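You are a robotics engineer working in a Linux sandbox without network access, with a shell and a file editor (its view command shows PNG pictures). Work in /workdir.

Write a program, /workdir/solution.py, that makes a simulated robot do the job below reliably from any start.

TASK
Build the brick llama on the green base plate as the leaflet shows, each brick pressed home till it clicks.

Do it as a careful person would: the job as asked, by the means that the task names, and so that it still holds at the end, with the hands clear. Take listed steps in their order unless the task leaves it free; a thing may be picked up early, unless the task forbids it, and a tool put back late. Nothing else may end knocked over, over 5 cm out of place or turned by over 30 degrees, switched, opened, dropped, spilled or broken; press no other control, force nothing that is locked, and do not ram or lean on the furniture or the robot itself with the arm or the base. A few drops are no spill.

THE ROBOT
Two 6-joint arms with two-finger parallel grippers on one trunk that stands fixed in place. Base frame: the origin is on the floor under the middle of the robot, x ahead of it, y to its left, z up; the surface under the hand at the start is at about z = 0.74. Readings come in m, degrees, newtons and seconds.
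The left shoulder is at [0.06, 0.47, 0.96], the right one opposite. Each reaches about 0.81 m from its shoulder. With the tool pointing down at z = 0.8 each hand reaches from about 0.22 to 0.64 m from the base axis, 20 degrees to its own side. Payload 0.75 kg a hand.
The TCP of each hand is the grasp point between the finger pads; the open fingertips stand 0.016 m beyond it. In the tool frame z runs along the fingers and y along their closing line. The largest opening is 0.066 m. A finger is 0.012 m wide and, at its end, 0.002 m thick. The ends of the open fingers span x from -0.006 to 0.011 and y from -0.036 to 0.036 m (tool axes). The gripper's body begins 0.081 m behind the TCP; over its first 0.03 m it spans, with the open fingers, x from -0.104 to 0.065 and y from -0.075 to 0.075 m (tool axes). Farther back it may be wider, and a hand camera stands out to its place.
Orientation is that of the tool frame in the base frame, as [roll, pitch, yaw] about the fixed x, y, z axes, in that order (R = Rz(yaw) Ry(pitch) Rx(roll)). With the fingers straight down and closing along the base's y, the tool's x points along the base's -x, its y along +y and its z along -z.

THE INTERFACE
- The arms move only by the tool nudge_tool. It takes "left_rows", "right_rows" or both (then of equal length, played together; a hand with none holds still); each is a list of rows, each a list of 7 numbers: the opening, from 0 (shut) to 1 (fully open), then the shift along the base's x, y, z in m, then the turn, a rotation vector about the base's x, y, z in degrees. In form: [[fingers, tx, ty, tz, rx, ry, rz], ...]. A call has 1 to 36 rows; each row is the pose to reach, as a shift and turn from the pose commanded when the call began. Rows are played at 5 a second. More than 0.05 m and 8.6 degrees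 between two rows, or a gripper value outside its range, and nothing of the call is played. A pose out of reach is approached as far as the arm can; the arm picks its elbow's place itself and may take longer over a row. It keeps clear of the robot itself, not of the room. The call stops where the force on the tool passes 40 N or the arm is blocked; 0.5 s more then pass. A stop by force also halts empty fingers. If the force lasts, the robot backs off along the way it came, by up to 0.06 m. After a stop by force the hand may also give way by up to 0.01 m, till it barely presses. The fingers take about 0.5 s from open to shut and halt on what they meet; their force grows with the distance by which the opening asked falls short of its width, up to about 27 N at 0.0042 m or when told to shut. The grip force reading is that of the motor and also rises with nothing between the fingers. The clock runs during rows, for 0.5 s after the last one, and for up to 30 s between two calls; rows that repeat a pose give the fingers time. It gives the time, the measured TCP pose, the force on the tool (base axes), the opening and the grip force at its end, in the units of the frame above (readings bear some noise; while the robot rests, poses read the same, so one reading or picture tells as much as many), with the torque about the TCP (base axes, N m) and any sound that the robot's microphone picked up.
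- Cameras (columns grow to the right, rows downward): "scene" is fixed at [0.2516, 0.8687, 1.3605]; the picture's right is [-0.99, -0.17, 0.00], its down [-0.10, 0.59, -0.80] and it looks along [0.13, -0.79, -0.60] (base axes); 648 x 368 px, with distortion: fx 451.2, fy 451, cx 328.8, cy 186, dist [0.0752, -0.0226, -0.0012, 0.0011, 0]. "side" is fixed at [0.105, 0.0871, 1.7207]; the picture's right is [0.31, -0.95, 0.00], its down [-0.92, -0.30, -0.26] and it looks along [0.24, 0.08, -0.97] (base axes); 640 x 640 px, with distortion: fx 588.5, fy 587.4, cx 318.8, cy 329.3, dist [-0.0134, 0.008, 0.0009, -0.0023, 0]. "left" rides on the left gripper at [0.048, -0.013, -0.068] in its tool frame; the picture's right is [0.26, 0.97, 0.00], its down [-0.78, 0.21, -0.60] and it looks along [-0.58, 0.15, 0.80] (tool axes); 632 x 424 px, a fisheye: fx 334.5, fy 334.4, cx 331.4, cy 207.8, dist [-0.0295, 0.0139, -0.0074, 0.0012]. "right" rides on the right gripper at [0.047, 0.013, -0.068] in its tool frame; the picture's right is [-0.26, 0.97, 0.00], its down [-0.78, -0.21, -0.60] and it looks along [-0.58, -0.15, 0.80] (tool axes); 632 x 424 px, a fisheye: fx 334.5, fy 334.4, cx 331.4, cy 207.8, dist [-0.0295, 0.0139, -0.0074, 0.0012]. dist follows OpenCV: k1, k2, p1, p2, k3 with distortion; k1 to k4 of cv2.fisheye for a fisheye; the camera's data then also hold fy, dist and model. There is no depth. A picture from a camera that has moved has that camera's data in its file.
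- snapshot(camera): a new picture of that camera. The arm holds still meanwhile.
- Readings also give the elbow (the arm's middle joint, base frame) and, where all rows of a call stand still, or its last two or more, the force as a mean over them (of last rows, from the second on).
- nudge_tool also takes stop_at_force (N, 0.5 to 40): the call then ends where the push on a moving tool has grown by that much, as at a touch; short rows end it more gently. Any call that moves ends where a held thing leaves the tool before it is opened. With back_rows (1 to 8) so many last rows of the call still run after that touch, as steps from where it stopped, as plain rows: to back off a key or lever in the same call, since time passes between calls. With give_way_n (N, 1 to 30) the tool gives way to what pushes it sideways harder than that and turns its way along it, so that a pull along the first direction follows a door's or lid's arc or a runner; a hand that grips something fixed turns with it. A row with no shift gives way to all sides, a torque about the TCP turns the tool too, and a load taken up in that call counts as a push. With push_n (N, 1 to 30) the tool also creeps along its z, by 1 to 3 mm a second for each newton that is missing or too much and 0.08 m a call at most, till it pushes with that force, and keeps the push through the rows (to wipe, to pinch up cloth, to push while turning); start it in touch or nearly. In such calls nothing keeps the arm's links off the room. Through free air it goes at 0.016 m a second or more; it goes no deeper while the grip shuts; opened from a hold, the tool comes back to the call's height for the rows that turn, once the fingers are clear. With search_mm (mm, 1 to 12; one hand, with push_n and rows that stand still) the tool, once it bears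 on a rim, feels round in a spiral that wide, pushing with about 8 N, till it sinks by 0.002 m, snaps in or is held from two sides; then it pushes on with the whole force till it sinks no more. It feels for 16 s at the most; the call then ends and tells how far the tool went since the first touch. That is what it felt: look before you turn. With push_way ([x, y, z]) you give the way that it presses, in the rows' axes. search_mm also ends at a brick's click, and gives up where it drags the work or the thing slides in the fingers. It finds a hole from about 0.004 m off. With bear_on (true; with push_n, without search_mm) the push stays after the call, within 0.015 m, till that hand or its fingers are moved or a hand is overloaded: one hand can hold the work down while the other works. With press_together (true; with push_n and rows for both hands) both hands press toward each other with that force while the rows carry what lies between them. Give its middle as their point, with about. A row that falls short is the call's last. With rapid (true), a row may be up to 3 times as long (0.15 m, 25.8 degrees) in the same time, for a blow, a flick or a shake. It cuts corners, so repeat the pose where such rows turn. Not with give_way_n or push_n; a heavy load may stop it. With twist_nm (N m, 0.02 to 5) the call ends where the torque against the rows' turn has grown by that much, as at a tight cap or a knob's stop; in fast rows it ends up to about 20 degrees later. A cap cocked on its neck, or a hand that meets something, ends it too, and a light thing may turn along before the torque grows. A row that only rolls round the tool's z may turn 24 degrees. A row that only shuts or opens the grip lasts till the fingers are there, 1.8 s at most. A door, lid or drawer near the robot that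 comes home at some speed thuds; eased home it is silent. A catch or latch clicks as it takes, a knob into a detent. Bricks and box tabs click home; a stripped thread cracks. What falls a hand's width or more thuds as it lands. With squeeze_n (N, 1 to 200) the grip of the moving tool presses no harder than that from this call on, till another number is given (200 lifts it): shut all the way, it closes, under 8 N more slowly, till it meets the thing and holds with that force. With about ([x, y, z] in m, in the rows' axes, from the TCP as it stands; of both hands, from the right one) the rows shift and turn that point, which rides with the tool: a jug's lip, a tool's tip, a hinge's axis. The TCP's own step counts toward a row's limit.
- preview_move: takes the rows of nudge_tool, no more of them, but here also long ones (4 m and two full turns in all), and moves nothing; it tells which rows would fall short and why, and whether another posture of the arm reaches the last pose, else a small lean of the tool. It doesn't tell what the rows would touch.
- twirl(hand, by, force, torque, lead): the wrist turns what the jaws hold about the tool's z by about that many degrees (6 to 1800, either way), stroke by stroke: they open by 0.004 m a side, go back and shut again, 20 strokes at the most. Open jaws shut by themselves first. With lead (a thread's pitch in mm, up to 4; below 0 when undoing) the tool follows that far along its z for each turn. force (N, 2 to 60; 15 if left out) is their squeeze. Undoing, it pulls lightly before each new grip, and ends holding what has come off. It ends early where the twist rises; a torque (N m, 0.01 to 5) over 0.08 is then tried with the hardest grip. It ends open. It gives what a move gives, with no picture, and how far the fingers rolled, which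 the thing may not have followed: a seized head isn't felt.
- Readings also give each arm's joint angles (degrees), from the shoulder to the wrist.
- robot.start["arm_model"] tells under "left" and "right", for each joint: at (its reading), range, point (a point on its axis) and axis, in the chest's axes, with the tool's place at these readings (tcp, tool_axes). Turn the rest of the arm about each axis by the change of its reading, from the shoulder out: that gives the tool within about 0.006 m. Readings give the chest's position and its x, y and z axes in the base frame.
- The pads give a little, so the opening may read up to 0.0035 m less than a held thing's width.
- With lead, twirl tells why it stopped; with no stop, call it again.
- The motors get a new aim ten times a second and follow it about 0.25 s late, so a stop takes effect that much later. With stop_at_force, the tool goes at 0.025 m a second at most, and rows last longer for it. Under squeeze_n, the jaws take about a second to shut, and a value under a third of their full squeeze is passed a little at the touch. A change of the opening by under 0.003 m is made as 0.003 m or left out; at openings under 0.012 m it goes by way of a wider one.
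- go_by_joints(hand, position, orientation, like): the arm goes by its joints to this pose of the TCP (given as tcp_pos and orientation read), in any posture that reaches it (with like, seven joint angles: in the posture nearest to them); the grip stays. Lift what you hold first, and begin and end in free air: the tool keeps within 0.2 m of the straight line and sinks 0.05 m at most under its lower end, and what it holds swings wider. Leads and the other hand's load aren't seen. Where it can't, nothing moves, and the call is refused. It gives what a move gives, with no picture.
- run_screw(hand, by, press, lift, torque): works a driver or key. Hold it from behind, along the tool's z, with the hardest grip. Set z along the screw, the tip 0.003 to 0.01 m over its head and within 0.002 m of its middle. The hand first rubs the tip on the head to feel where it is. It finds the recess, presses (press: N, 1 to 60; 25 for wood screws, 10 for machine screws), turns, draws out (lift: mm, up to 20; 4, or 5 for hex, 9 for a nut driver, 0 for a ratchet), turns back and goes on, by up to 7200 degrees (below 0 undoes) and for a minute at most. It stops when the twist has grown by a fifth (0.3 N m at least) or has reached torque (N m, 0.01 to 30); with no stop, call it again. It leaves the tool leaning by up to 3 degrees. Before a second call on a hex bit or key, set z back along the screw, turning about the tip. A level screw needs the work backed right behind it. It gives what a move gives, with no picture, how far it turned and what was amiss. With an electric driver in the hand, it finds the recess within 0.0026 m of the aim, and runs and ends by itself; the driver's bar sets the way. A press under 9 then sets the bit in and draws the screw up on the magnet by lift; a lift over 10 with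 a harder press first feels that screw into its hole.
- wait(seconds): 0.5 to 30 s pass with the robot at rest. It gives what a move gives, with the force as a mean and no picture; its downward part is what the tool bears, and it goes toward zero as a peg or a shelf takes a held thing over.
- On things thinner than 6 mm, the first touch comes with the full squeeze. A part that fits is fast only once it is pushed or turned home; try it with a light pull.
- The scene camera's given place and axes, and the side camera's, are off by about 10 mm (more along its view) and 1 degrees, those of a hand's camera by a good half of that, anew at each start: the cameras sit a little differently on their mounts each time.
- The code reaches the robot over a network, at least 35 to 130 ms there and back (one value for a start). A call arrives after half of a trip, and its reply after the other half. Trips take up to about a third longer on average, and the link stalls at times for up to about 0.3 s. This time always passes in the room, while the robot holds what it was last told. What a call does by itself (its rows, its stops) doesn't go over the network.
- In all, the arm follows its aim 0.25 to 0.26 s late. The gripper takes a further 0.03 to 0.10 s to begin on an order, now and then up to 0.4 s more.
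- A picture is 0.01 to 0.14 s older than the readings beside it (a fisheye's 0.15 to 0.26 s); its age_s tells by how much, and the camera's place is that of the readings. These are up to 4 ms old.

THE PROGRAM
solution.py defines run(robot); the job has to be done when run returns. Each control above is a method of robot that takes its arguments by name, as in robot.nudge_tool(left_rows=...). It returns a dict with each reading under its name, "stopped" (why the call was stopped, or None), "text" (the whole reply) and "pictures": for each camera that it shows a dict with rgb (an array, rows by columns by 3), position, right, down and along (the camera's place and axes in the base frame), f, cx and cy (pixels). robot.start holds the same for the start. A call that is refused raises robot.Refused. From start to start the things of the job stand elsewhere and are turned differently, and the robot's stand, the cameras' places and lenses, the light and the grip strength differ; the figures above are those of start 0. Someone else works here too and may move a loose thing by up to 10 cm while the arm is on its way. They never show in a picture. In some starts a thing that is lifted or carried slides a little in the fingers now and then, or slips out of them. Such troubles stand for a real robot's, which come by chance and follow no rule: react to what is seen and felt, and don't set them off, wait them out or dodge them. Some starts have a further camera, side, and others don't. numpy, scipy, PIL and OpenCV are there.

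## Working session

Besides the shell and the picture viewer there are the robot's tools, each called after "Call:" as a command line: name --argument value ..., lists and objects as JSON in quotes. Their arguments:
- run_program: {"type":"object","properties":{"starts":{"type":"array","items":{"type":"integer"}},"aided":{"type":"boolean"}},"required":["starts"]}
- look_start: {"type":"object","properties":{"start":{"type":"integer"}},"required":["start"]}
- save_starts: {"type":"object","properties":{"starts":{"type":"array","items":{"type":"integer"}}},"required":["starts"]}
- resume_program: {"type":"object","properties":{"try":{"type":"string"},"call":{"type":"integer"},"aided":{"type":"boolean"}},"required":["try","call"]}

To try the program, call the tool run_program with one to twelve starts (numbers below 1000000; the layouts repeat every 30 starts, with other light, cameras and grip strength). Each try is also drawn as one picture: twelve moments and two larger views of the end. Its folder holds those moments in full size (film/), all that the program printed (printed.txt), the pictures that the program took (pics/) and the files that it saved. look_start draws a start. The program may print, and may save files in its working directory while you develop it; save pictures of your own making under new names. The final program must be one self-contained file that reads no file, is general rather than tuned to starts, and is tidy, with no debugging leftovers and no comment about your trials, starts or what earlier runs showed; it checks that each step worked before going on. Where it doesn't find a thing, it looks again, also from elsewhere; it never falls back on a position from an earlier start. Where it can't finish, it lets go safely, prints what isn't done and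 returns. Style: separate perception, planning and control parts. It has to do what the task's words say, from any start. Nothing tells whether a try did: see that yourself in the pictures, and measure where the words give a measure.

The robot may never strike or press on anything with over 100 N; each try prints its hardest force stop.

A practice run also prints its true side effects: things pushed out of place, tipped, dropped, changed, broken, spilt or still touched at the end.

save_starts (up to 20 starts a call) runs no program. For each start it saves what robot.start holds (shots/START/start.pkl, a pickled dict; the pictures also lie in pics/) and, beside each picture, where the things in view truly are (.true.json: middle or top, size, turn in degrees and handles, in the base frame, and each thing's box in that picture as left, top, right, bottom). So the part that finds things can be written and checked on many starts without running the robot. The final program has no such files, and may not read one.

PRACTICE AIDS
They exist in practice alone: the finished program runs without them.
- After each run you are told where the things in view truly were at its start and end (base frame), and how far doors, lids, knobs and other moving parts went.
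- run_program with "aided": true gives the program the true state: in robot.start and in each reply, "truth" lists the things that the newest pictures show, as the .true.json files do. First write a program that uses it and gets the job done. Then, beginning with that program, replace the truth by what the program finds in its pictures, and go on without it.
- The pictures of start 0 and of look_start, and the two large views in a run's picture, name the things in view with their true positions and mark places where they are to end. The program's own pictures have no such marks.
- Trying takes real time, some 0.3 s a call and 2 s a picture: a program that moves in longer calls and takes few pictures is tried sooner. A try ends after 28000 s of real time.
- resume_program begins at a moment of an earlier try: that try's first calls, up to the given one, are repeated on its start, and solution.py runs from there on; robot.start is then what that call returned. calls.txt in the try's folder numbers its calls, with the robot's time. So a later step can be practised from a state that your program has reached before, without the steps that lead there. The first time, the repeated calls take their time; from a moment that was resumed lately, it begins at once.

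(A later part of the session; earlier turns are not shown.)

```bash
cd /workdir; cat src/e_calibrate.py src/f_scene.py; cat dev/dev.py
```

```text
class Eye:
    """Where an arm's tool and camera truly are, given the angles that its motors read."""

    def __init__(self, kinematics, mount):
        self.kinematics = kinematics
        self.mount = mount
        self.errors = np.zeros(12)

    @property
    def offsets(self):
        return self.errors[:6]

    def tool(self, angles):
        return self.kinematics.tool(angles + self.offsets)

    def camera(self, angles):
        return self.tool(angles) @ self.mount @ pose(self.errors[6:9], self.errors[9:])


@dataclass(eq=False)
class Shot:
    """A picture with the arm's readings, and the things found in it."""

    eye: Eye
    angles: np.ndarray
    picture: Picture
    things: list = field(default_factory=list)

    def correct(self):
        """Moves the picture and its things to where the eye's present errors put them."""
        change = self.eye.camera(self.angles) @ inv(self.picture.eye)
        self.picture.eye = change @ self.picture.eye
        self.picture.blockers = [planes @ inv(change) for planes in self.picture.blockers]
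        for thing in self.things:
            thing.place = change @ thing.place


def landmarks_of(shots):
    """Groups the clear findings of the shots by thing, as lists of (number of the shot, thing, its place)."""
    findings = [(k, t) for k, shot in enumerate(shots) for t in shot.things if t.evidence > 15 and t.quality > 0.45]
    groups = []
    for k, thing in sorted(findings, key=lambda finding: -finding[1].evidence):
        options = []
        for group in groups:
            _, first, there = group[0]
            if first.kind == thing.kind and all(k != other for other, _, _ in group):
                place = thing.kind.shape.turned_like(thing.place, there)
                step = difference(there, place)
                options.append((norm(step[:2]) / (35 * MM) + abs(step[5]) / (25 * DEG), group, place))
        misfit, group, place = min(options, key=lambda option: option[0], default=(2, None, None))
        if misfit < 1:
            group.append((k, thing, place))
        else:
            groups.append([(k, thing, thing.place)])
    return groups


def calibrate(shots):
    """Finds the joint and mount errors with which all shots show the same things, lying on the board."""
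    eyes = list(dict.fromkeys(shot.eye for shot in shots))
    groups = landmarks_of(shots)
    if not groups:
        return np.inf
    sightings = [(k, n, thing.kind.shape.box[[0, 3, 5, 6]], place)
                 for n, group in enumerate(groups) for k, thing, place in group]
    which_shot, which_group, corners = (np.array([sighting[i] for sighting in sightings]) for i in range(3))
    rays = unit(np.array([apply(inv(shots[k].picture.eye) @ place, box) for k, _, box, place in sightings]))
    error_size = np.tile(np.repeat([2 * DEG, 0.7 * MM, 0.3 * DEG], [6, 3, 3]), len(eyes))
    count = len(error_size)

    def misfit(values, width):
        for eye, errors in zip(eyes, values[:count].reshape(-1, 12)):
            eye.errors = errors
        marks = values[count:].reshape(-1, 6)
        turns = Rotation.from_euler("xyz", marks[:, 3:]).as_matrix()
        points = corners @ turns[which_group].transpose(0, 2, 1) + marks[which_group, None, :3]
        cameras = np.array([inv(shot.eye.camera(shot.angles)) for shot in shots])
        seen = (unit(apply(cameras[which_shot], points)) - rays).reshape(len(rays), -1) / 0.002
        lying = (marks[:, 2:5] - [BOARD_Z, 0, 0]) / [0.4 * MM, 0.5 * DEG, 0.5 * DEG]
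        softened = [part / np.sqrt(1 + (norm(part)[:, None] / width) ** 2) for part in (seen, lying)]
        return np.r_[softened[0].ravel(), softened[1].ravel(), values[:count] / error_size]

    values = np.r_[np.concatenate([eye.errors for eye in eyes]),
                   np.ravel([(*group[0][2][:2, 3], BOARD_Z, 0, 0, yaw_of(group[0][2])) for group in groups])]
    for width in (100, 15, 4):
        values = least_squares(misfit, values, x_scale=0.01, max_nfev=8, args=(width,)).x
    rest = misfit(values, np.inf)[:rays.size].reshape(len(rays), -1)
    for shot in shots:
        shot.correct()
    return np.median(norm(rest))


CLOTH_Z = 0.784
BULKY_Z = 0.820


class Scene:
    """What is known of the table: the loose bricks, the plate with what is built on it, the board, the leaflet."""

    CELL = 4 * MM

    def __init__(self):
        self.loose = []
        self.built = []
        self.plate = None
        self.board = None
        self.leaflet_x = 0.62
        self.heights = np.full((1, 1), BULKY_Z)

    @property
    def to_do(self):
        return LLAMA[len(self.built):]

    def missing(self):
        """The kinds of brick of which fewer are known than are still needed."""
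        return list(Counter(step.kind for step in self.to_do) - Counter(thing.kind for thing in self.loose))

    def model(self, built=None):
        """The plate and the bricks on it, as shapes with their poses."""
        parts = [] if self.plate is None else model_parts(self.built if built is None else built)
        return [(shape, self.plate @ place) for shape, place in parts]

    def on_board(self, points, margin):
        return outside(points * [1, 1, 0], self.board) < -margin

    def height_under(self, points):
        """How high the things beside the board may stand under these points."""
        cells = np.clip(((points[:, :2] - AREA[0]) / self.CELL).astype(int), 0, np.array(self.heights.shape) - 1)
        return self.heights[tuple(cells.T)]

    def map_table(self, pictures):
        """Finds the blue board, the leaflet's foot where the board passes out of sight, and bulky bystanders."""
        xs, ys = (np.arange(low, high + 0.05, self.CELL) for low, high in AREA.T)
        cells = grid(xs, ys, [BOARD_Z])
        seen, blue, bulky, cloth = np.zeros((4, len(cells)), bool)
        for picture in pictures:
            rgb = sample(picture.image, picture.project(cells))
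            clear = picture.shows(cells) & (norm(cells - picture.eye[:3, 3]) < 0.45)
            blue |= clear & (norm(hue_of(rgb) - picture.cast) < 0.14)
            colours = picture.colours(rgb)
            bulky |= clear & np.isin(colours, ("board", "yellow", "green"))
            cloth |= clear & (colours == "teal")
            seen |= clear

        def blobs(mask, size):
            return cv2.morphologyEx(mask.reshape(len(xs), -1).astype(np.uint8), cv2.MORPH_OPEN, np.ones((size, size)))

        count, labels = cv2.connectedComponents(blobs(blue, 3), connectivity=4)
        if count < 2:
            return
        board = labels == 1 + np.bincount(labels.ravel())[1:].argmax()
        columns = board[:, board.sum(0) > 0.5 * board.sum(0).max()]
        self.leaflet_x = xs[-1] - np.median(columns[::-1].argmax(0)) * self.CELL
        front = cells[board.ravel() & (cells[:, 0] < self.leaflet_x), :2]
        self.board = np.insert(hull_planes(front), 2, 0, axis=1)
        beside = ~self.on_board(cells, -20 * MM) & (cells[:, 0] < self.leaflet_x)
        high = cv2.dilate(blobs(bulky & beside, 8), np.ones((9, 9)))
        low = cv2.dilate(blobs((cloth | ~seen) & beside, 6), np.ones((19, 19))) & beside.reshape(high.shape)
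        self.heights = np.select([high > 0, low > 0], [BULKY_Z, CLOTH_Z], BOARD_Z)

    def plausible(self, thing):
        return (thing.quality > 0.33 and thing.evidence > 8 and thing.middle[0] < self.leaflet_x
                and thing.middle[2] > TABLE_Z)

    def masked(self, picture):
        """The picture with the plate and the bricks on it counted as in the way."""
        return picture.behind(shape.planes @ inv(place) for shape, place in self.model())

    def learn(self, picture, found):
        """Takes in the bricks found in a picture, and drops known ones that it plainly shows to be gone."""
        for old in list(self.loose):
            filling = apply(old.place, old.kind.shape.filling)
            others = [t.kind.shape.planes @ inv(t.place) for t in self.loose if not t.overlaps(old)]
            if picture.shows(filling).mean() > 0.5 and norm(old.middle - picture.eye[:3, 3]) < 0.3:
                again = refined(picture, old.kind, old.place)
                found = found + [again]
                if again.quality < 0.2 and again.view > 0.4 and picture.behind(others).shows(filling).mean() > 0.7:
                    self.loose.remove(old)
        new = apart(filter(self.plausible, found), lambda thing: thing.evidence)
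        self.loose = apart(new + self.loose, lambda t: t.evidence * t.view * (1 if t in new else 0.7))

    def look_over(self, picture, centre, radius, fallen=False):
        picture = self.masked(picture)
        self.learn(picture, find_things(picture, KINDS, centre, radius, fallen))

    def locate_plate(self, pictures, guesses):
        """Finds the plate near one of the guesses; tells whether it did."""
        fit = find_model(pictures, self.built, guesses)
        if fit.quality() > 0.4 and fit.evidence() > 30:
            self.plate = fit.place
            return True
        return False

    def search_plate(self, picture):
        """Looks for the plate all over a picture; tells whether it was found."""
        overhead = Overhead(picture, np.maximum(picture.eye[:2, 3] - 0.25, AREA[0]),
                            np.minimum(picture.eye[:2, 3] + 0.25, AREA[1]), BOARD_Z)
        green = overhead.clear & (picture.colours(overhead.image) == PLATE.colour)
        green[int((self.leaflet_x - overhead.low[0]) / MM):] = False
        if green.sum() < 1500:
            return False
        middle = overhead.low + np.median(np.argwhere(green), 0) * MM
        matches = overhead.search(PLATE.shape, middle, 60 * MM)[:2]
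        return self.locate_plate([picture], [place @ turn for _, place in matches for turn in PLATE.shape.alike()])
from t6 import *
import os,lib,traceback
LOG=[];T0=time.time()
def note(*a): print(*a,flush=True)
def f1(d): return ' '.join('%.1f'%v for v in np.r_[d[:3]*1e3,d[3:]/DEG])
class DArm(Arm):
    tag='';n=0
    def play(s,aims,**kw):
        a0=s.angles.copy();ok=super().play(aims,**kw);DArm.clock=s.reply['clock']
        LOG.append(dict(kind='move',side=s.side,a0=a0,aims=np.array(aims),a=s.angles.copy(),F=s.reply[s.side+'_ft_force'],gap=s.gap,text=s.reply['text'],kw=kw,tool=s.tool))
        ex=extra(s.reply)
        if ex or kw: note('    t%.0f'%DArm.clock,[e[:110] for e in ex])
        return ok
    def press(s,force,**kw):
        ok=super().press(force,**kw)
        if force>2: note('    press %.0f'%force,s.reply.get(s.side+'_mean force'),'gap',s.gap)
        return ok
    def snapshot(s):
        rep=s.robot.snapshot(camera=s.side);d=rep['pictures'][s.side];DArm.truth=rep.get('truth');return d
    def look(s):
        p=super().look();DArm.n+=1;DArm.last=p;q=copy.copy(p);q.image=cv2.imencode('.png',np.uint8(p.image+0.5))[1]
        LOG.append(dict(kind='pic',n=DArm.n,pic=q,tool=s.tool,state=copy.deepcopy((DArm.b.scene.plate,len(DArm.b.scene.built),DArm.b.load and (DArm.b.load.kind,DArm.b.load.place),[(t.kind,t.place) for t in DArm.b.scene.loose])),truth=DArm.truth));return p
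class Counting:
    def __init__(s,r): s.r=r;s.calls=0;s.start=r.start;s.Refused=r.Refused
    def __getattr__(s,k):
        f=getattr(s.r,k)
        def g(**kw): s.calls+=1;return f(**kw)
        return g
lib.Arm=DArm
class DBuilder(Builder):
    def __init__(s,robot):
        s.robot=Counting(robot);super().__init__(s.robot);DArm.b=s
    def misalignment(s,step):
        p=s.scene.plate;e=super().misalignment(step);d=difference(p,s.scene.plate);note('  #%d'%DArm.n,f1(e),'q%.0f,%.0f'%tuple(np.array(s.qualities)*100),'pl',f1(d) if norm(d[:3])>1.2*MM or norm(d[3:])>0.6*DEG else '');return e
    def dump(s,name):
        rs=[a.robot for a in s.arms.values()];r=s.robot;s.robot=None
        for a in s.arms.values(): a.robot=None;a.reply={k:v for k,v in a.reply.items() if k!='pictures'}
        s.ncalls=r.calls;pickle.dump(s,open(name,'wb'));s.robot=r
        for a in s.arms.values(): a.robot=r
    @staticmethod
    def resume(robot,name):
        s=pickle.load(open(name,'rb'));s.robot=Counting(robot);s.robot.calls=s.ncalls;DArm.b=s
        s.scene.built=LLAMA[:len(s.scene.built)]
        for a in s.arms.values(): a.robot=s.robot;a.clicks=0
        return s
    def carry_out(s,m):
        s.dump('state_%03d.pkl'%s.robot.calls)
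        note('c%d t%.0f r%.0f'%(s.robot.calls,getattr(DArm,'clock',0),time.time()-T0),m.side,m.brick.kind if m.brick else 'PLATE','step %d'%LLAMA.index(m.step) if m.step else 'stage','lean %.0f skew %.0f'%(m.grasp.lean/DEG,m.grasp.skew/DEG),(m.place[:2,3]*1e3).round(),'->',(m.goal[:2,3]*1e3).round(),'head %.0f'%wrapd(yaw_of(m.goal@m.grasp.tool)/DEG+180))
        super().carry_out(m)
    def survey(s):
        shots=super().survey()
        for a in s.arms.values(): note('cal',a.eye.errors[:6]/DEG,fmt(a.eye.errors[6:]))
        note('misfit %.2f'%s.misfit,'leaflet %.3f'%s.scene.leaflet_x,'missing',list(map(str,s.scene.missing())),'n',len(s.scene.loose),'plate',None if s.scene.plate is None else (s.scene.plate[:3,3]*1e3,yaw_of(s.scene.plate)/DEG))
        pickle.dump(shots,open('shots.pkl','wb'));return shots
def wrapd(a): return (a+180)%360-180
def save(): pickle.dump(LOG,open('log.pkl','wb'))
def unpack(e):
    p=copy.copy(e['pic']);p.image=np.float32(cv2.imdecode(p.image,1));return p
def drive(b,n=40):
    try:
        while b.scene.to_do and n:
            n-=1;m=b.planner.next_move()
            if m is None: note('no move');break
            b.carry_out(m)
    except Exception: traceback.print_exc(limit=-2,file=sys.stdout)
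    save()
```

```bash
cd /workdir; cat src/g_plan.py; cat dev/sim.py; cat dev/build.sh; cat solution.py
```

```text
# =============================================================================
# Planning
# =============================================================================

LEAFLET_SLOPE = 60 * DEG
TIP_HEIGHT = 8.5 * MM
PICK_HOVER = 60 * MM
PLACE_HOVER = 40 * MM
PICK_SLACK = 1 * MM
PRESS_SLACK = 10 * MM
LEANS = np.array([0, 8, -8, 16, -16, 24, -24, 30, -30, 35, -35, 40, -40, 44, 48]) * DEG


class Room:
    """What the hand has to keep off: the table, the leaflet, bricks, and whatever stands beside the board."""

    def __init__(self, scene, without=(), built=None, model=True):
        self.scene = scene
        parts = [(thing.kind.shape, thing.place) for thing in scene.loose if thing not in without]
        parts += scene.model(built) if model else []
        self.frames = np.array([inv(place @ pose(shape.box.mean(0))) for shape, place in parts]).reshape(-1, 4, 4)
        self.halves = np.array([np.ptp(shape.box, axis=0) / 2 for shape, _ in parts]).reshape(-1, 1, 3)

    def distance(self, points):
        """How far points are from the nearest brick or the leaflet."""
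        beyond = abs(apply(self.frames, points)) - self.halves
        bricks = (norm(np.maximum(beyond, 0)) + np.minimum(beyond.max(-1), 0)).min(0, initial=1)
        leaflet = (points - [self.scene.leaflet_x, 0, BOARD_Z]) @ [-np.sin(LEAFLET_SLOPE), 0, np.cos(LEAFLET_SLOPE)]
        return np.minimum(bricks, leaflet)

    def clearance(self, kinematics, tool, gap, load=None):
        """The room left around the hand, the forearm and the points of a load, given in the tool frame."""
        local, margins = hand_points(round(gap, 3))
        forearm = np.linspace(kinematics.wrist(tool), kinematics.elbow(kinematics.angles(tool)), 10)
        points, margins = np.r_[apply(tool, local), forearm], np.r_[margins, np.full(10, 0.05)]
        floor = np.where(margins > 5 * MM, self.scene.height_under(points), BOARD_Z)
        room = (np.minimum(self.distance(points), points[:, 2] - floor) - margins).min()
        if load is not None:
            carried = apply(tool, load)
            room = min(room, self.distance(carried).min(), carried[:, 2].min() - BOARD_Z)
        return room

    def opening(self, kinematics, tools, width):
        """The widest of some finger gaps round a brick that keeps the hand clear at these poses, or None."""
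        for side, needed in ((10, 6), (7, 4), (5, 2.5), (3.5, 1.5)):
            gap = min(width + 2 * side * MM, FULL_GAP)
            if all(self.clearance(kinematics, tool, gap) > needed * MM for tool in tools):
                return gap
        return None

    def route(self, kinematics, start, goal, gap, load=None):
        """Joint angles from one tool pose to another, over the lowest of some heights that is clear."""
        def lifted(tool, z):
            high = raised(tool, max(z - tool[2, 3], 0))
            inward = unit((kinematics.shoulder - kinematics.wrist(high)) * [1, 1, 0])
            while kinematics.slack(high) < 0:
                high = shifted(high, 5 * MM * inward)
            return high

        needed = min(22 * MM, *(self.clearance(kinematics, end, gap, load) - 3 * MM for end in (start, goal)))
        best = -np.inf, None
        for z in (0, *np.arange(0.82, 1.04, 0.03)):
            over = [kinematics.angles(lifted(end, z)) for end in (start, goal)]
            legs = [kinematics.line(start, kinematics.tool(over[0])), kinematics.arc(*over),
                    kinematics.line(kinematics.tool(over[1]), goal)]
            rooms = [min(self.clearance(kinematics, kinematics.tool(a), gap, load) for a in leg) for leg in legs]
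            room = min(rooms[0] - needed, rooms[1] - 22 * MM, rooms[2] - needed)
            if room > best[0] + 1 * MM:
                best = room, np.concatenate(legs)
            if room > 0:
                break
        return best[1]


@dataclass(eq=False)
class Grasp:
    """The tool's pose in a brick's frame."""

    tool: np.ndarray
    width: float
    lean: float
    skew: float


def grasp_at(point, heading, lean, width, skew=0.0):
    """A grasp with the lower corner of the fingertips at the height of the point, and the pads centred over it."""
    axes = tool_axes(heading + skew, lean)
    tip = point + 4.5 * MM * (abs(np.sin(lean)) * UP + axes[:, 2] * [1, 1, 0])
    return Grasp(pose(tip - axes @ FINGERTIP, axes), width, lean, skew)


@lru_cache
def grasps_of(shape, held_at=0.0, widest=33 * MM):
    """The grasps of an upright brick, that many studs along its length from its middle."""
    point = np.array([held_at * PITCH, 0, TIP_HEIGHT])
    quarters = (0, 2) if held_at else range(4)
    ways = [(quarter * np.pi / 2, 2 * shape.half[1 - quarter % 2]) for quarter in quarters]
    return [grasp_at(point, heading, lean, width) for heading, width in ways for lean in LEANS if width < widest]


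def lifting_grasps(shape):
    """The grasps that are good for carrying an upright brick."""
    places = [-0.3] if shape.form == "slope" else [0, -1.5, 1.5] if shape.half[0] > 2 * PITCH else [0]
    return [grasp for held_at in places for grasp in grasps_of(shape, held_at, 50 * MM)]


def fetching_grasps(shape):
    """Grasps askew or near an end, which only serve to fetch a brick from the limit of the reach."""
    grasps = []
    for quarter in (0, 2) if shape.form == "slope" else range(4):
        along, across = shape.half[quarter % 2], shape.half[1 - quarter % 2]
        spare = 0 if shape.form in ("slope", "round") else max(along - 14 * MM, 0)
        skews = np.array([-45, -30, -15, 15, 30] if shape.form == "round" else [-20, -10, 0, 10, 20]) * DEG
        for skew, lean in grid(skews, LEANS[abs(LEANS) > 20 * DEG]) if across < 25 * MM else ():
            point = rot((0, 0, quarter * np.pi / 2))[:, 0] * -spare * np.sign(lean) + TIP_HEIGHT * UP
            point[0] -= 0.3 * PITCH * (shape.form == "slope")
            width = 2 * across if shape.form == "round" else 2 * across / np.cos(skew) + 20 * MM * abs(np.tan(skew))
            grasps.append(grasp_at(point, quarter * np.pi / 2, lean, width, skew))
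    return grasps


def backed(tool, distance):
    return tool @ pose(-distance * UP)


def strain(kinematics, tools, least):
    """The cost of working near the end of the reach; infinite with less than the least slack."""
    slack = kinematics.slack(tools)
    return np.where(slack < least, np.inf, (np.maximum(least + 30 * MM - slack, 0) / (20 * MM)) ** 2)


def lean_cost(grasp, pressing):
    return (grasp.lean / ((14 if pressing else 32) * DEG)) ** 2


def promising(costs, count=300):
    """Indices of finite costs from the least upward, skipping more and more of them."""
    order = np.argsort(costs, None)[:np.isfinite(costs).sum()]
    ranks = np.unique(np.geomspace(1, len(order), count).astype(int)) - 1 if len(order) else []
    return zip(*np.unravel_index(order[ranks], costs.shape))


@dataclass(eq=False)
class Move:
    """One hand takes a brick from a place to a goal: onto the llama as a step, or elsewhere on the board.

    Without a loose brick, the hand carries the plate by the brick of the step.
    """

    side: str
    brick: Thing
    place: np.ndarray
    grasp: Grasp
    goal: np.ndarray
    step: Step = None
    cost: float = 0.0


class Planner:
    """Chooses what to do next from what is known of the scene."""

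    def __init__(self, scene, arms):
        self.scene, self.arms = scene, arms
        self.site = None
        self.failures = []

    def wariness(self, side, tool):
        """A cost for doing again what has just failed."""
        return 3 * sum(side == other and norm(difference(tool, failed) / np.repeat([0.02, 0.3], 3)) < 1
                       for other, failed in self.failures)

    def can_pick(self, side, room, tool, width):
        kinematics, poses = self.arms[side], [tool, backed(tool, 15 * MM), backed(tool, PICK_HOVER)]
        return (all(kinematics.reaches(p, PICK_SLACK) for p in (*poses, raised(tool, PLACE_HOVER)))
                and room.opening(kinematics, poses, width) is not None)

    def can_place(self, side, room, tool, width, slack):
        kinematics, poses = self.arms[side], [tool, raised(tool, 12 * MM), raised(tool, PLACE_HOVER)]
        return all(kinematics.reaches(p, slack) for p in poses) and room.opening(kinematics, poses, width) is not None

    def effort(self, side, tool, slack):
        kinematics = self.arms[side]
        return float(strain(kinematics, tool, slack)) + 0.4 * (kinematics.angles(tool)[5] / (120 * DEG)) ** 2

    def ways_to_press(self, step, plate, leeway=2.5):
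        """The hands and grasps that could press the brick of a step home, as (cost, side, grasp)."""
        stand = copy.copy(self.scene)
        stand.plate = plate
        room = Room(stand, without=stand.loose, built=LLAMA[:LLAMA.index(step)])
        ways = []
        for side in self.arms:
            for grasp in grasps_of(step.kind.shape, step.held_at):
                tool = plate @ step.place @ grasp.tool
                if abs(grasp.lean) < 33 * DEG and self.can_place(side, room, tool, grasp.width, PRESS_SLACK):
                    cost = self.effort(side, tool, PRESS_SLACK) + lean_cost(grasp, True) + self.wariness(side, tool)
                    ways.append((cost, side, grasp))
        least = min((way[0] for way in ways), default=0)
        return [way for way in ways if way[0] < least + leeway]

    def ways_to_pick(self, brick, room, options, turns=None):
        """Of options (cost, side, grasp), the moves that can pick the brick up, the cheapest first."""
        moves = []
        for cost, side, grasp in options:
            for turn in turns or brick.kind.shape.alike():
                tool = brick.place @ turn @ grasp.tool
                if self.arms[side].slack(tool) > PICK_SLACK:
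                    total = cost + self.effort(side, tool, PICK_SLACK) + self.wariness(side, tool)
                    moves.append(Move(side, brick, brick.place @ turn, grasp, None, cost=total))
        return (move for move in sorted(moves, key=lambda move: move.cost)
                if self.can_pick(move.side, room, move.place @ move.grasp.tool, move.grasp.width))

    def ways_to_lift(self, brick, room):
        """The moves that can lift a brick in any way, those with a good grasp first."""
        for grasps in (lifting_grasps, fetching_grasps):
            options = [(lean_cost(grasp, False) + grasp.width / 0.05 + norm(apply(grasp.tool, FINGERTIP)[:2]) / 0.02, side, grasp)
                       for grasp in grasps(brick.kind.shape) for side in self.arms]
            found = False
            for move in self.ways_to_pick(brick, room, options, brick.kind.shape.alike()[:1]):
                found = True
                yield move
            if found:
                return

    def spots(self, shape, room, reserved):
        """Poses on the board with free room around a brick, and the cost of each."""
        points = grid(np.arange(0.26, 0.58, 0.015), np.arange(-0.3, 0.45, 0.015), [BOARD_Z])
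        poses = flat_poses(np.concatenate([np.c_[points, np.full(len(points), yaw)] for yaw in np.arange(12) * np.pi / 6]))
        poses = poses[self.scene.on_board(apply(poses, shape.box), 12 * MM).all(1)]
        edge = apply(poses, box_skin([*np.c_[-shape.half, shape.half], (5 * MM, 5 * MM)], 17 * MM)[::2])
        free = room.distance(edge.reshape(-1, 3)).reshape(len(poses), -1).min(1)
        if reserved is not None:
            free = np.minimum(free, (abs(apply(inv(reserved), edge)[..., :2]) - PLATE.shape.half).max(-1).min(1))
        return poses[free > 16 * MM], np.maximum(45 * MM - free[free > 16 * MM], 0) / (15 * MM)

    def stage(self, brick, step, lifts):
        """A move that lays a brick on a free spot from which, in its turn, one hand can press it home."""
        room, later_room = Room(self.scene, [brick]), self.room_at(step, [brick])
        poses, costs = self.spots(brick.kind.shape, room, None if step is LLAMA[0] else self.site)
        presses = self.ways_to_press(step, later_room.scene.plate, leeway=2.5)
        if not (lifts and presses and len(poses)):
            return None
        costs += norm(poses[:, :3, 3] - brick.middle) / 0.3
        costs += np.min([cost + strain(self.arms[side], poses @ turn @ grasp.tool, PICK_SLACK + 8 * MM)
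                         for cost, side, grasp in presses for turn in brick.kind.shape.alike()], 0)
        totals = np.array([costs + lift.cost + strain(self.arms[lift.side], poses @ lift.grasp.tool, PICK_SLACK + 3 * MM)
                           for lift in lifts])
        for k, n in promising(totals):
            lift, goal = lifts[k], poses[n]
            if (self.can_place(lift.side, room, goal @ lift.grasp.tool, lift.grasp.width, PICK_SLACK)
                    and any(self.ways_to_pick(Thing(brick.kind, goal), later_room, presses))):
                return replace(lift, goal=goal)
        return None

    def room_at(self, step, without):
        """The room as it will be when a step's turn has come."""
        later = copy.copy(self.scene)
        later.built = LLAMA[:LLAMA.index(step)]
        later.plate = self.site if self.site is not None and later.built else later.plate
        return Room(later, without)

    def awkwardness(self, plates):
        """For a stack of plate poses, the cost of the hardest step that is left."""
        return np.max([np.min([lean_cost(grasp, True) + strain(arm, plates @ raised(step.place, 0.02) @ grasp.tool, PRESS_SLACK)
                               for arm in self.arms.values() for grasp in grasps_of(step.kind.shape, step.held_at)
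                               if abs(grasp.lean) < 20 * DEG], 0) for step in self.scene.to_do], 0)

    def in_the_way(self, plates, brick):
        points = apply(brick.place, brick.kind.shape.filling) - plates[:, None, :3, 3]
        return (abs(points @ plates[:, :3, :2]) - PLATE.shape.half).max(-1).min(-1) < 16 * MM

    def choose_site(self):
        """A pose for the plate where building is easy and few bricks lie."""
        plates = flat_poses(grid(np.arange(0.28, 0.52, 0.015), np.arange(-0.2, 0.4, 0.015), [BOARD_Z], np.arange(24) * np.pi / 12))
        plates = plates[self.scene.on_board(apply(plates, PLATE.shape.box), 10 * MM).all(1)]
        centre = np.mean([brick.middle for brick in self.scene.loose], 0)
        costs = 3 * self.awkwardness(plates) + sum(self.in_the_way(plates, brick) for brick in self.scene.loose)
        costs += norm(plates[:, :3, 3] - centre) / 0.15
        room = Room(self.scene, self.scene.loose, model=False)
        return next((plates[n] for n in promising(costs) if self.carry_plate(plates[n], room)), None)

    def carry_plate(self, site, room):
        """A move that takes the plate to the site by one of its top bricks."""
        built = self.scene.built or LLAMA[:1]
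        tops = [s for s in built if not any(o.layer > s.layer and abs(o.middle - s.middle) < 2 for o in built)]
        for step in sorted(tops, key=lambda s: abs(s.middle - 5)):
            around = Room(self.scene, built=[other for other in built if other is not step])
            place = self.scene.plate @ step.place
            options = [(lean_cost(grasp, False) + self.effort(side, place @ grasp.tool, PICK_SLACK), side, grasp)
                       for side in self.arms for grasp in grasps_of(step.kind.shape, step.held_at)]
            for cost, side, grasp in sorted(options, key=lambda option: option[0]):
                if (cost < np.inf and self.can_place(side, room, site @ step.place @ grasp.tool, grasp.width, PICK_SLACK)
                        and self.can_pick(side, around, place @ grasp.tool, grasp.width)):
                    return Move(side, None, place, grasp, site @ step.place, step)
        return None

    def assignment(self):
        """A loose brick for each step that is left, as far as there are any; the best known and nearest first."""
        counts, chosen = Counter(step.kind for step in self.scene.to_do), {}
        for kind, count in counts.items():
            bricks = sorted((t for t in self.scene.loose if t.kind == kind), key=lambda t: -t.evidence * t.view)[:count]
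            bricks.sort(key=lambda t: min(norm(t.middle - arm.shoulder) for arm in self.arms.values()))
            chosen.update(zip((step for step in self.scene.to_do if step.kind == kind), bricks))
        return {step: chosen[step] for step in self.scene.to_do if step in chosen}

    def put_aside(self, step, bricks, unblock=True):
        """A move that stages the brick of a step or, first, a brick that is in the hand's way there."""
        brick = bricks[step]
        lifts = self.ways_to_lift(brick, Room(self.scene, [brick]))
        move = self.stage(brick, step, list(islice(lifts, 12)))
        if move or not unblock:
            return move
        for lift in islice(self.ways_to_lift(brick, Room(self.scene, bricks.values())), 6):
            for other in bricks:
                alone = Room(self.scene, [t for t in self.scene.loose if t is not bricks[other]])
                if other is not step and not self.can_pick(lift.side, alone, lift.place @ lift.grasp.tool, lift.grasp.width):
                    move = self.put_aside(other, bricks, unblock=False)
                    if move:
                        return move
        return None

    def build_step(self, step, bricks):
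        presses = self.ways_to_press(step, self.scene.plate)
        for brick in sorted((b for b in bricks.values() if b.kind == step.kind), key=lambda b: b is not bricks[step]):
            for move in self.ways_to_pick(brick, Room(self.scene, [brick]), presses):
                return replace(move, step=step, goal=self.scene.plate @ step.place)
        return self.put_aside(step, bricks)

    def face_plate(self):
        """Turns the llama's nose to the handier end of the bare plate."""
        plates = self.scene.plate @ np.array(PLATE.shape.alike())
        first = [min((way[0] for way in self.ways_to_press(LLAMA[0], plate)), default=50) for plate in plates]
        self.scene.plate = plates[np.argmin(3 * np.minimum(self.awkwardness(plates), 2) + first)]

    def moves(self):
        """The moves that are called for, the most urgent first; None stands for one that cannot be made."""
        scene, bricks = self.scene, self.assignment()
        if not scene.built:
            self.face_plate()
        if self.awkwardness(scene.plate[None])[0] < (2 if len(scene.built) < 2 else 4):
            self.site = None
        elif self.site is None:
            self.site = self.choose_site()
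        for step in list(bricks)[1:]:
            used = [bricks[earlier] for earlier in bricks if LLAMA.index(earlier) <= LLAMA.index(step)]
            if not any(self.ways_to_lift(bricks[step], self.room_at(step, used))):
                yield self.put_aside(step, bricks)
        if self.site is not None and scene.built:
            in_the_way = [step for step in bricks if self.in_the_way(self.site[None], bricks[step])[0]]
            yield from (self.put_aside(step, bricks) for step in in_the_way)
            if not in_the_way:
                yield self.carry_plate(self.site, Room(scene, model=False))
        if scene.to_do[0] in bricks:
            yield self.build_step(scene.to_do[0], bricks)

    def next_move(self):
        return next(filter(None, self.moves()), None)
from t6 import *
def truth_scene(i):
    sc=Scene();tr=[(tkind(t),t) for t in things(i) if tkind(t)]
    sc.loose=[Thing(k,level_pose(t),evidence=50) for k,t in tr if k!=PLATE];sc.plate=[level_pose(t) for k,t in tr if k==PLATE][0]
    P=np.array([t['centre'][:2] for k,t in tr]);b=BOARDS.get(i)
    x0,yc=b
    sc.board=np.insert(hull_planes(grid([x0,x0+0.33],[yc-0.25,yc+0.25])),2,0,axis=1);sc.leaflet_x=x0+0.40
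    xs,ys=(np.arange(a,b+0.05,sc.CELL) for a,b in AREA.T);C=grid(xs,ys,[0]);sc.heights=np.where((abs(C[:,1]-yc+0.015)<0.285),BOARD_Z,np.where(C[:,1]>yc,BULKY_Z,CLOTH_Z)).reshape(len(xs),-1);return sc
BOARDS=pickle.load(open('/workdir/dev/boards.pkl','rb'))
def level_pose(t): return flat_pose(*t['centre'][:2],BOARD_Z,np.radians(t['yaw']))
def simulate(i,verbose=False):
    sc=truth_scene(i);K={s:Kinematics(start(i),s) for s in('left','right')};pl=Planner(sc,K);out='';t0=time.time();n=0
    while sc.to_do and n<45:
        m=pl.next_move();n+=1
        if m is None: out+=' STUCK %s'%sc.to_do[0].kind;break
        tag=m.side[0]+('%d'%round(m.grasp.lean/DEG) if m.grasp.lean else '')+('s%d'%round(m.grasp.skew/DEG) if m.grasp.skew else '')
        if m.brick is None: sc.plate=m.goal@inv(m.step.place);out+=' [PLATE %s %s %d]'%(tag,np.round(sc.plate[:2,3],2),yaw_of(sc.plate)/DEG)
        elif m.step: sc.loose.remove(m.brick);sc.built.append(m.step);out+=' '+tag.upper()
        else: m.brick.place=m.goal;out+=' (%s)'%tag
    print(i,n,'%.0fs'%(time.time()-t0),out,flush=True);return sc,pl
if __name__=='__main__':
    for i in map(int,sys.argv[1:]): simulate(i)
#!/bin/bash
cd /workdir; cat src/*.py > dev/lib.py; python3 -m py_compile dev/lib.py
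import sys; sys.path.insert(0,'/workdir/dev')
from dev import *
def hold(arm,n,rows=3):
    for k in range(n):
        a=arm.angles;Arm.play(arm,[arm.angles+arm.lag]*rows);note('   hold',(arm.angles-a)/DEG)
def run(robot):
    b=DBuilder.resume(robot,'/workdir/runs/017_start0/state_133.pkl')
    m=b.planner.next_move();b.use(m.side);b.pick(m);arm,scene,step=b.arm,b.scene,m.step
    g=b.holding(raised(m.goal,PLACE_HOVER+0.02));b.travel(g);e=LOG[-1]
    note(np.c_[e['aims']/DEG,[arm.kinematics.slack(arm.kinematics.tool(a))*1e3 for a in e['aims']]][::2].round(1));note('err',f1(difference(g,arm.tool)),(e['aims'][-1]-e['a'])/DEG);note(e['text'][-400:])
    hold(arm,3)
    # slow single-joint ramps
    for j in (2,1,4,0):
        for s in (1,-1,1):
            out=[]
            for k in range(6 if j!=1 else 8):
                a=arm.angles;d=np.eye(6)[j]*s*(0.5 if j else 0.2)*DEG;c=arm.angles+arm.lag;Arm.play(arm,[c+d/2,c+d,c+d]);out.append((arm.angles-a)/DEG)
            out=np.array(out);note('J%d %+d'%(j+1,s),out[:,j],'others',out.sum(0))
    save()
```

```bash
cd /workdir; cat dev/t6.py dev/t21.py dev/t23.py dev/t27.py dev/show.py dev/dbg.py; cat runs/018_start0/printed.txt | cut -c1-220
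```

```text
from data import *; import time
NAME={'two-by-two sloped':'slope','two-by-two':'2x2','two-by-three':'2x3','two-by-six':'2x6','one-by-two':'1x2','round':'round','base plate':'plate'}
def tkind(t):
    for k,v in NAME.items():
        if k in t['name']: return Kind(t['name'].split()[0],v)
def body(shape): 
    g=grid(*[np.linspace(-1,1,n) for n in(5,5)],np.linspace(0.2,1,3))*np.r_[shape.half-0.003,shape.height-0.001];return g[(g@shape.planes[:,:3].T+shape.planes[:,3]<-0.0005).all(1)]
if __name__=='__main__':
  rows=[]
  for i in range(30):
    st=start(i);tr=[(tkind(t),t) for t in things(i) if tkind(t)]
    from t3 import spic
    for p in ([spic(i,'left'),spic(i,'right')]+(survey(i)[::2] if i in STARTS else [])):
        c=p.eye[:2,3];O=Overhead(p,np.maximum(c-[0.15,0.25],AREA[0]),np.minimum(c+[0.3,0.25],AREA[1]))
        px=O.image[O.clear][::7];lg=np.log(px+8);blue=lg[:,2]-lg[:,0];mat=np.median(px[(blue>0.25)&(lg[:,2]-lg[:,1]>0.1)],0)
        for k,t in tr:
            T=tpose(t)
            if t['tilt']>3 or not p.shows(apply(T,k.shape.corners),0.006).all() or norm(T[:2,3]-c)>0.22: continue
            ms=[O.match(k.shape,T@flat_pose(0,0,0,a*DEG),0.026) for a in(-6,-3,0,3,6)];s,T=max(ms,key=lambda m:m[0])
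            f=fit_outline([(p,k.shape.outline)],T,spread(3,8,3,4),(4,3,2,2))
            rows.append((i,str(k),f.quality(),norm(T[:3,3]-p.eye[:3,3]),np.median(sample(p.image,p.project(apply(f.place,body(k.shape)))),0),mat))
  pickle.dump(rows,open('col.pkl','wb'))
  for c in('white','beige','pink','brown','red','yellow','green'):
    R=[r for r in rows if r[1].startswith(c)];v=np.array([np.log(r[4]+8)-np.log(r[5]+8) for r in R]);f=np.c_[v[:,0]-v[:,1],v[:,2]-v[:,1],v[:,1]]
    print(c,len(R),'q',np.percentile([r[2] for r in R],[5,50,95]),'rel',np.percentile(f,[3,50,97],axis=0).T.ravel(),'rgb',np.median([r[4] for r in R],0))
  m=np.log(np.array([r[5] for r in rows])+8);print('mat',np.percentile(np.c_[m[:,0]-m[:,1],m[:,2]-m[:,1],np.exp(m[:,1])],[0,3,50,97,100],axis=0).T)
from dev import *
for r in sys.argv[1:]:
  L=pickle.load(open(r+'/log.pkl','rb'));prev=None
  for i,e in enumerate(L):
    if e['kind']!='move': continue
    A=e['aims']
    if len(A)>=9:
        d=A[-1]-A[-6];s1=(A[-3]-A[-4])/(d+1e-12)
        if np.allclose(s1,0.25/0.9,atol=1e-3):
            goal=A[-1]-Arm.SLOP*np.sign(d)
            print(i,'run',d/0.9/DEG,'first',np.sign(A[0]-e['a0']).astype(int),'err',(e['a']-goal)/DEG,'Fz %.0f'%e['F'][2])
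from dev import *
L=pickle.load(open('runs/%s/log.pkl'%sys.argv[1],'rb'));n0,n1=int(sys.argv[2]),int(sys.argv[3]);on=False
for e in L:
    if e['kind']=='pic':
        on=n0<=e['n']<n1
        if n0<=e['n']<=n1: print('pic',e['n'],e['state'][2] and f1(difference(np.eye(4),e['state'][2][1])))
    elif on: print(' n',len(e['aims']),'tcp',e['tool'][:3,3]*1e3,'lag',(e['aims'][-1]-e['a'])/DEG,'last',(e['aims'][-1]-e['aims'][max(-6,-len(e['aims']))])/DEG,'F',e['F'],e['gap'])
from dev import *
import re
L=[e for e in pickle.load(open('runs/018_start0/log.pkl','rb')) if e['kind']=='move'];a0=None
for e in L[-80:-54]:
    j=np.array(eval(re.search(r'left_joint angles: (\[.*?\])',e['text']).group(1)))[[0,1,3,4,5,6]]*[-1,1,1,-1,1,-1]
    if a0 is None: a0,j0,c0=e['a'],j,e['aims'][-1]
    print('cmd',((e['aims'][-1]-c0)/DEG)[1:3],'ik',(e['a']-a0)/DEG,'read',j-j0,e['F'],re.search(r'left_tcp_pos: (\[.*?\])',e['text']).group(1))
from dev import *
def show(run,ns,cols=3,crop=(140,60,560,424),k=2,scale=0.6,over=True):
    L=pickle.load(open('/workdir/runs/%s/log.pkl'%run,'rb'));P={e['n']:e for e in L if e['kind']=='pic'};ims=[]
    for n in ns:
        e=P[n];p=unpack(e);img=canvas(p,k);plate,nb,load,loose=P.get(n+1,e)['state']
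        if over and plate is not None: draw(p,model_outline(LLAMA[:nb]),plate,img,k,(0,255,0))
        if over and load: draw(p,load[0].shape.outline,e['tool']@load[1],img,k,(0,0,255))
        x0,y0,x1,y1=crop;img=img[y0*k:y1*k,x0*k:x1*k].copy();cv2.putText(img,str(n),(5,30),0,1,(0,255,255),2);ims.append(img)
    tile(ims,cols,scale=scale)
if __name__=='__main__':
    a=sys.argv;show(a[1],[int(x) for x in a[2].split(',')],**eval('dict(%s)'%(a[3] if len(a)>3 else '')))
import sys,pickle; sys.path.insert(0,'/workdir/dev')
from lib import *
np.set_printoptions(suppress=True,linewidth=200,precision=2)
def canvas(pic,k=2,gamma=0.7):
    return cv2.resize((255*(np.clip(pic.image[...,::-1],0,255)/255)**gamma).astype(np.uint8),None,fx=k,fy=k,interpolation=cv2.INTER_CUBIC)
def draw(pic,outline,T,img=None,k=2,col=None,raw=False):
    img=canvas(pic,k) if img is None else img
    s=outline if raw else pic.visible(outline,T)
    for u,K in zip(pic.project(apply(T,s.points)),s.kinds):
        if abs(u).max()<5000: cv2.circle(img,tuple(((u+0.5)*k*16-8).astype(int).tolist()),20,col or [(0,0,255),(0,255,255),(255,0,255),(255,255,0)][K],-1,cv2.LINE_AA,4)
    return img
def shade_blockers(pic,img,k=2):
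    uv=grid(np.arange(0,pic.size[0],4.),np.arange(0,pic.size[1],4.));P=pic.eye[:3,3]+pic.rays(uv)*0.3
    for u in uv[~pic.shows(P)]: cv2.circle(img,(int(u[0]*k),int(u[1]*k)),1,(0,200,0),-1)
    return img
def tile(ims,cols,path='/workdir/v/a.png',scale=1):
    ims=list(ims);h=max(i.shape[0] for i in ims);w=max(i.shape[1] for i in ims)
    ims=[cv2.copyMakeBorder(i,0,h-i.shape[0],0,w-i.shape[1],cv2.BORDER_CONSTANT) for i in ims]
    ims+=[ims[0]*0]*(-len(ims)%cols);o=np.vstack([np.hstack(ims[i:i+cols]) for i in range(0,len(ims),cols)])
    cv2.imwrite(path,o if scale==1 else cv2.resize(o,None,fx=scale,fy=scale,interpolation=cv2.INTER_AREA))
def tpose(t): return flat_pose(*t['centre'][:2],t['foot_top_z'][0],np.radians(t['yaw']))
def fmt(d): return ' '.join('%6.2f'%v for v in np.r_[d[:3]*1e3,d[3:]/DEG])
def extra(rep): return [l for l in rep['text'].split('\n') if l and not l.startswith(('clock','left_','right_','chest','left joints','right joints','stops so far'))]
[[-12.8 -74.5 128.9  -0.4  41.5  -4.8 336.3]
 [-13.7 -70.5 125.   -0.1  43.    1.6 318.1]
 [-15.5 -66.9 117.3   0.3  46.1  13.9 282.7]
 [-17.3 -63.4 109.6   0.8  49.2  26.1 248.6]
 [-19.2 -59.9 101.9   1.2  52.3  38.4 216.2]
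 [-21.  -56.3  94.2   1.7  55.4  50.6 185.4]
 [-22.8 -52.8  86.5   2.2  58.5  62.9 156.6]
 [-24.6 -49.3  78.8   2.6  61.6  75.1 129.7]
 [-26.4 -45.7  71.1   3.1  64.7  87.4 104.9]
 [-28.2 -42.2  63.4   3.5  67.8  99.6  82.4]
 [-30.  -38.7  55.7   4.   70.9 111.9  62.2]
 [-31.9 -35.1  48.    4.5  74.  124.1  44.4]
 [-33.7 -31.6  40.3   4.9  77.1 136.4  29.1]
 [-35.5 -28.1  32.6   5.4  80.2 148.6  16.4]
 [-36.4 -26.3  28.8   5.6  81.7 154.8  11. ]
 [-36.4 -26.3  28.8   5.6  81.7 154.8  11. ]]
err -2.6 -1.8 14.8 0.8 -2.2 0.1 [-0.38 -1.71  2.38  0.45 -2.05 -0.22]
 -0.7]
right_mean force: [-0.03, -0.08, 0.01]
right_wrist_torque: [0.0, -0.01, -0.01]
right_finger_gap: 0.053
right_grasp_force: 0.1
right_joint angles: [-1.1, -22.9, 0.0, 121.2, 4.5, 81.3, -4.9]
right_elbow: [-0.0019, -0.469, 1.2589]
left joints allow a turn about the tool's z of: [20.0, -330.0]
chest position: [-0.0, 0.0001, 0.9598]
chest axes: [[1.0, 0.0, 0.0], [0.0, 1.0, 0.0], [0.0, 0.0, 1.0]]
   hold [-0.    0.06 -0.13 -0.    0.07  0.  ]
   hold [-0.    0.06 -0.11 -0.    0.05  0.  ]
   hold [0. 0. 0. 0. 0. 0.]
J3 +1 [ 0.74 -0.03  0.44  0.34  0.54  1.13] others [-0.01  0.02  3.15  0.1  -0.5   0.03]
J3 -1 [-0.77 -1.16 -1.01  0.13  0.28  0.09] others [-0.04  0.54 -2.43  0.03  0.15 -0.07]
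J3 +1 [-0.62  1.38  0.29  0.33  0.18  0.87] others [-0.03 -0.16  2.43 -0.01 -0.08 -0.01]
J2 +1 [ 0.    0.1  -0.03 -0.03 -0.08  0.44 -0.2  -0.09] others [ 0.05  0.11  0.05  0.09 -0.12 -0.07]
J2 -1 [ 0.06  0.23 -0.16  0.12 -0.06  0.08 -0.05  0.03] others [-0.    0.25 -0.53 -0.04  0.58  0.15]
J2 +1 [-0.16 -0.09 -0.    0.08  0.06 -0.09 -0.12  0.46] others [-0.03  0.15 -0.22  0.13  0.03 -0.05]
J5 +1 [-0.58  0.51  0.45 -0.31  0.38  1.26] others [ 0.03 -0.09  0.07 -0.    1.71 -0.34]
J5 -1 [ 0.21 -0.18  0.05 -0.72 -0.39 -0.87] others [ 0.06 -0.14  0.59  0.1  -1.89  0.5 ]
J5 +1 [-0.54  0.29  0.39  1.1  -0.12  0.22] others [-0.07  0.14 -0.35  0.16  1.35 -0.58]
J1 +1 [-0.02  0.06  0.1   0.    0.07  0.09] others [ 0.3   0.04 -0.02 -0.61  0.54  0.41]
J1 -1 [ 0.02  0.01  0.02  0.04 -0.03 -0.04] others [ 0.01 -0.22  0.38  0.14  0.02 -0.1 ]
J1 +1 [-0.02 -0.03  0.02 -0.    0.03  0.07] others [ 0.06  0.47 -0.94 -0.12  0.97  0.06]
```

```bash
cd /workdir; ls runs/018_start0; tail -n 75 runs/018_start0/calls.txt | cut -c1-260 | sed -n '1,12p;20,40p'
```

```text
calls.txt
film
film.png
log.pkl
pics
printed.txt
solution.py
146 335.3 s nudge_tool
147 336.4 s nudge_tool
148 337.6 s nudge_tool
149 338.7 s nudge_tool
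150 339.9 s nudge_tool
151 341.1 s nudge_tool
152 342.2 s nudge_tool
153 343.4 s nudge_tool
154 344.5 s nudge_tool
155 345.7 s nudge_tool
156 346.9 s nudge_tool
157 348.0 s nudge_tool
165 357.4 s nudge_tool
166 358.6 s nudge_tool
167 359.8 s nudge_tool
168 360.9 s nudge_tool
169 362.1 s nudge_tool
170 363.3 s nudge_tool
171 364.5 s nudge_tool
172 365.8 s nudge_tool
173 367.0 s nudge_tool
174 368.2 s nudge_tool
175 369.3 s nudge_tool
176 370.5 s nudge_tool
177 371.6 s nudge_tool
178 372.8 s nudge_tool
179 374.0 s nudge_tool
180 375.1 s nudge_tool
181 376.3 s nudge_tool
182 377.5 s nudge_tool
183 378.6 s nudge_tool
184 379.8 s nudge_tool
185 380.9 s nudge_tool
```

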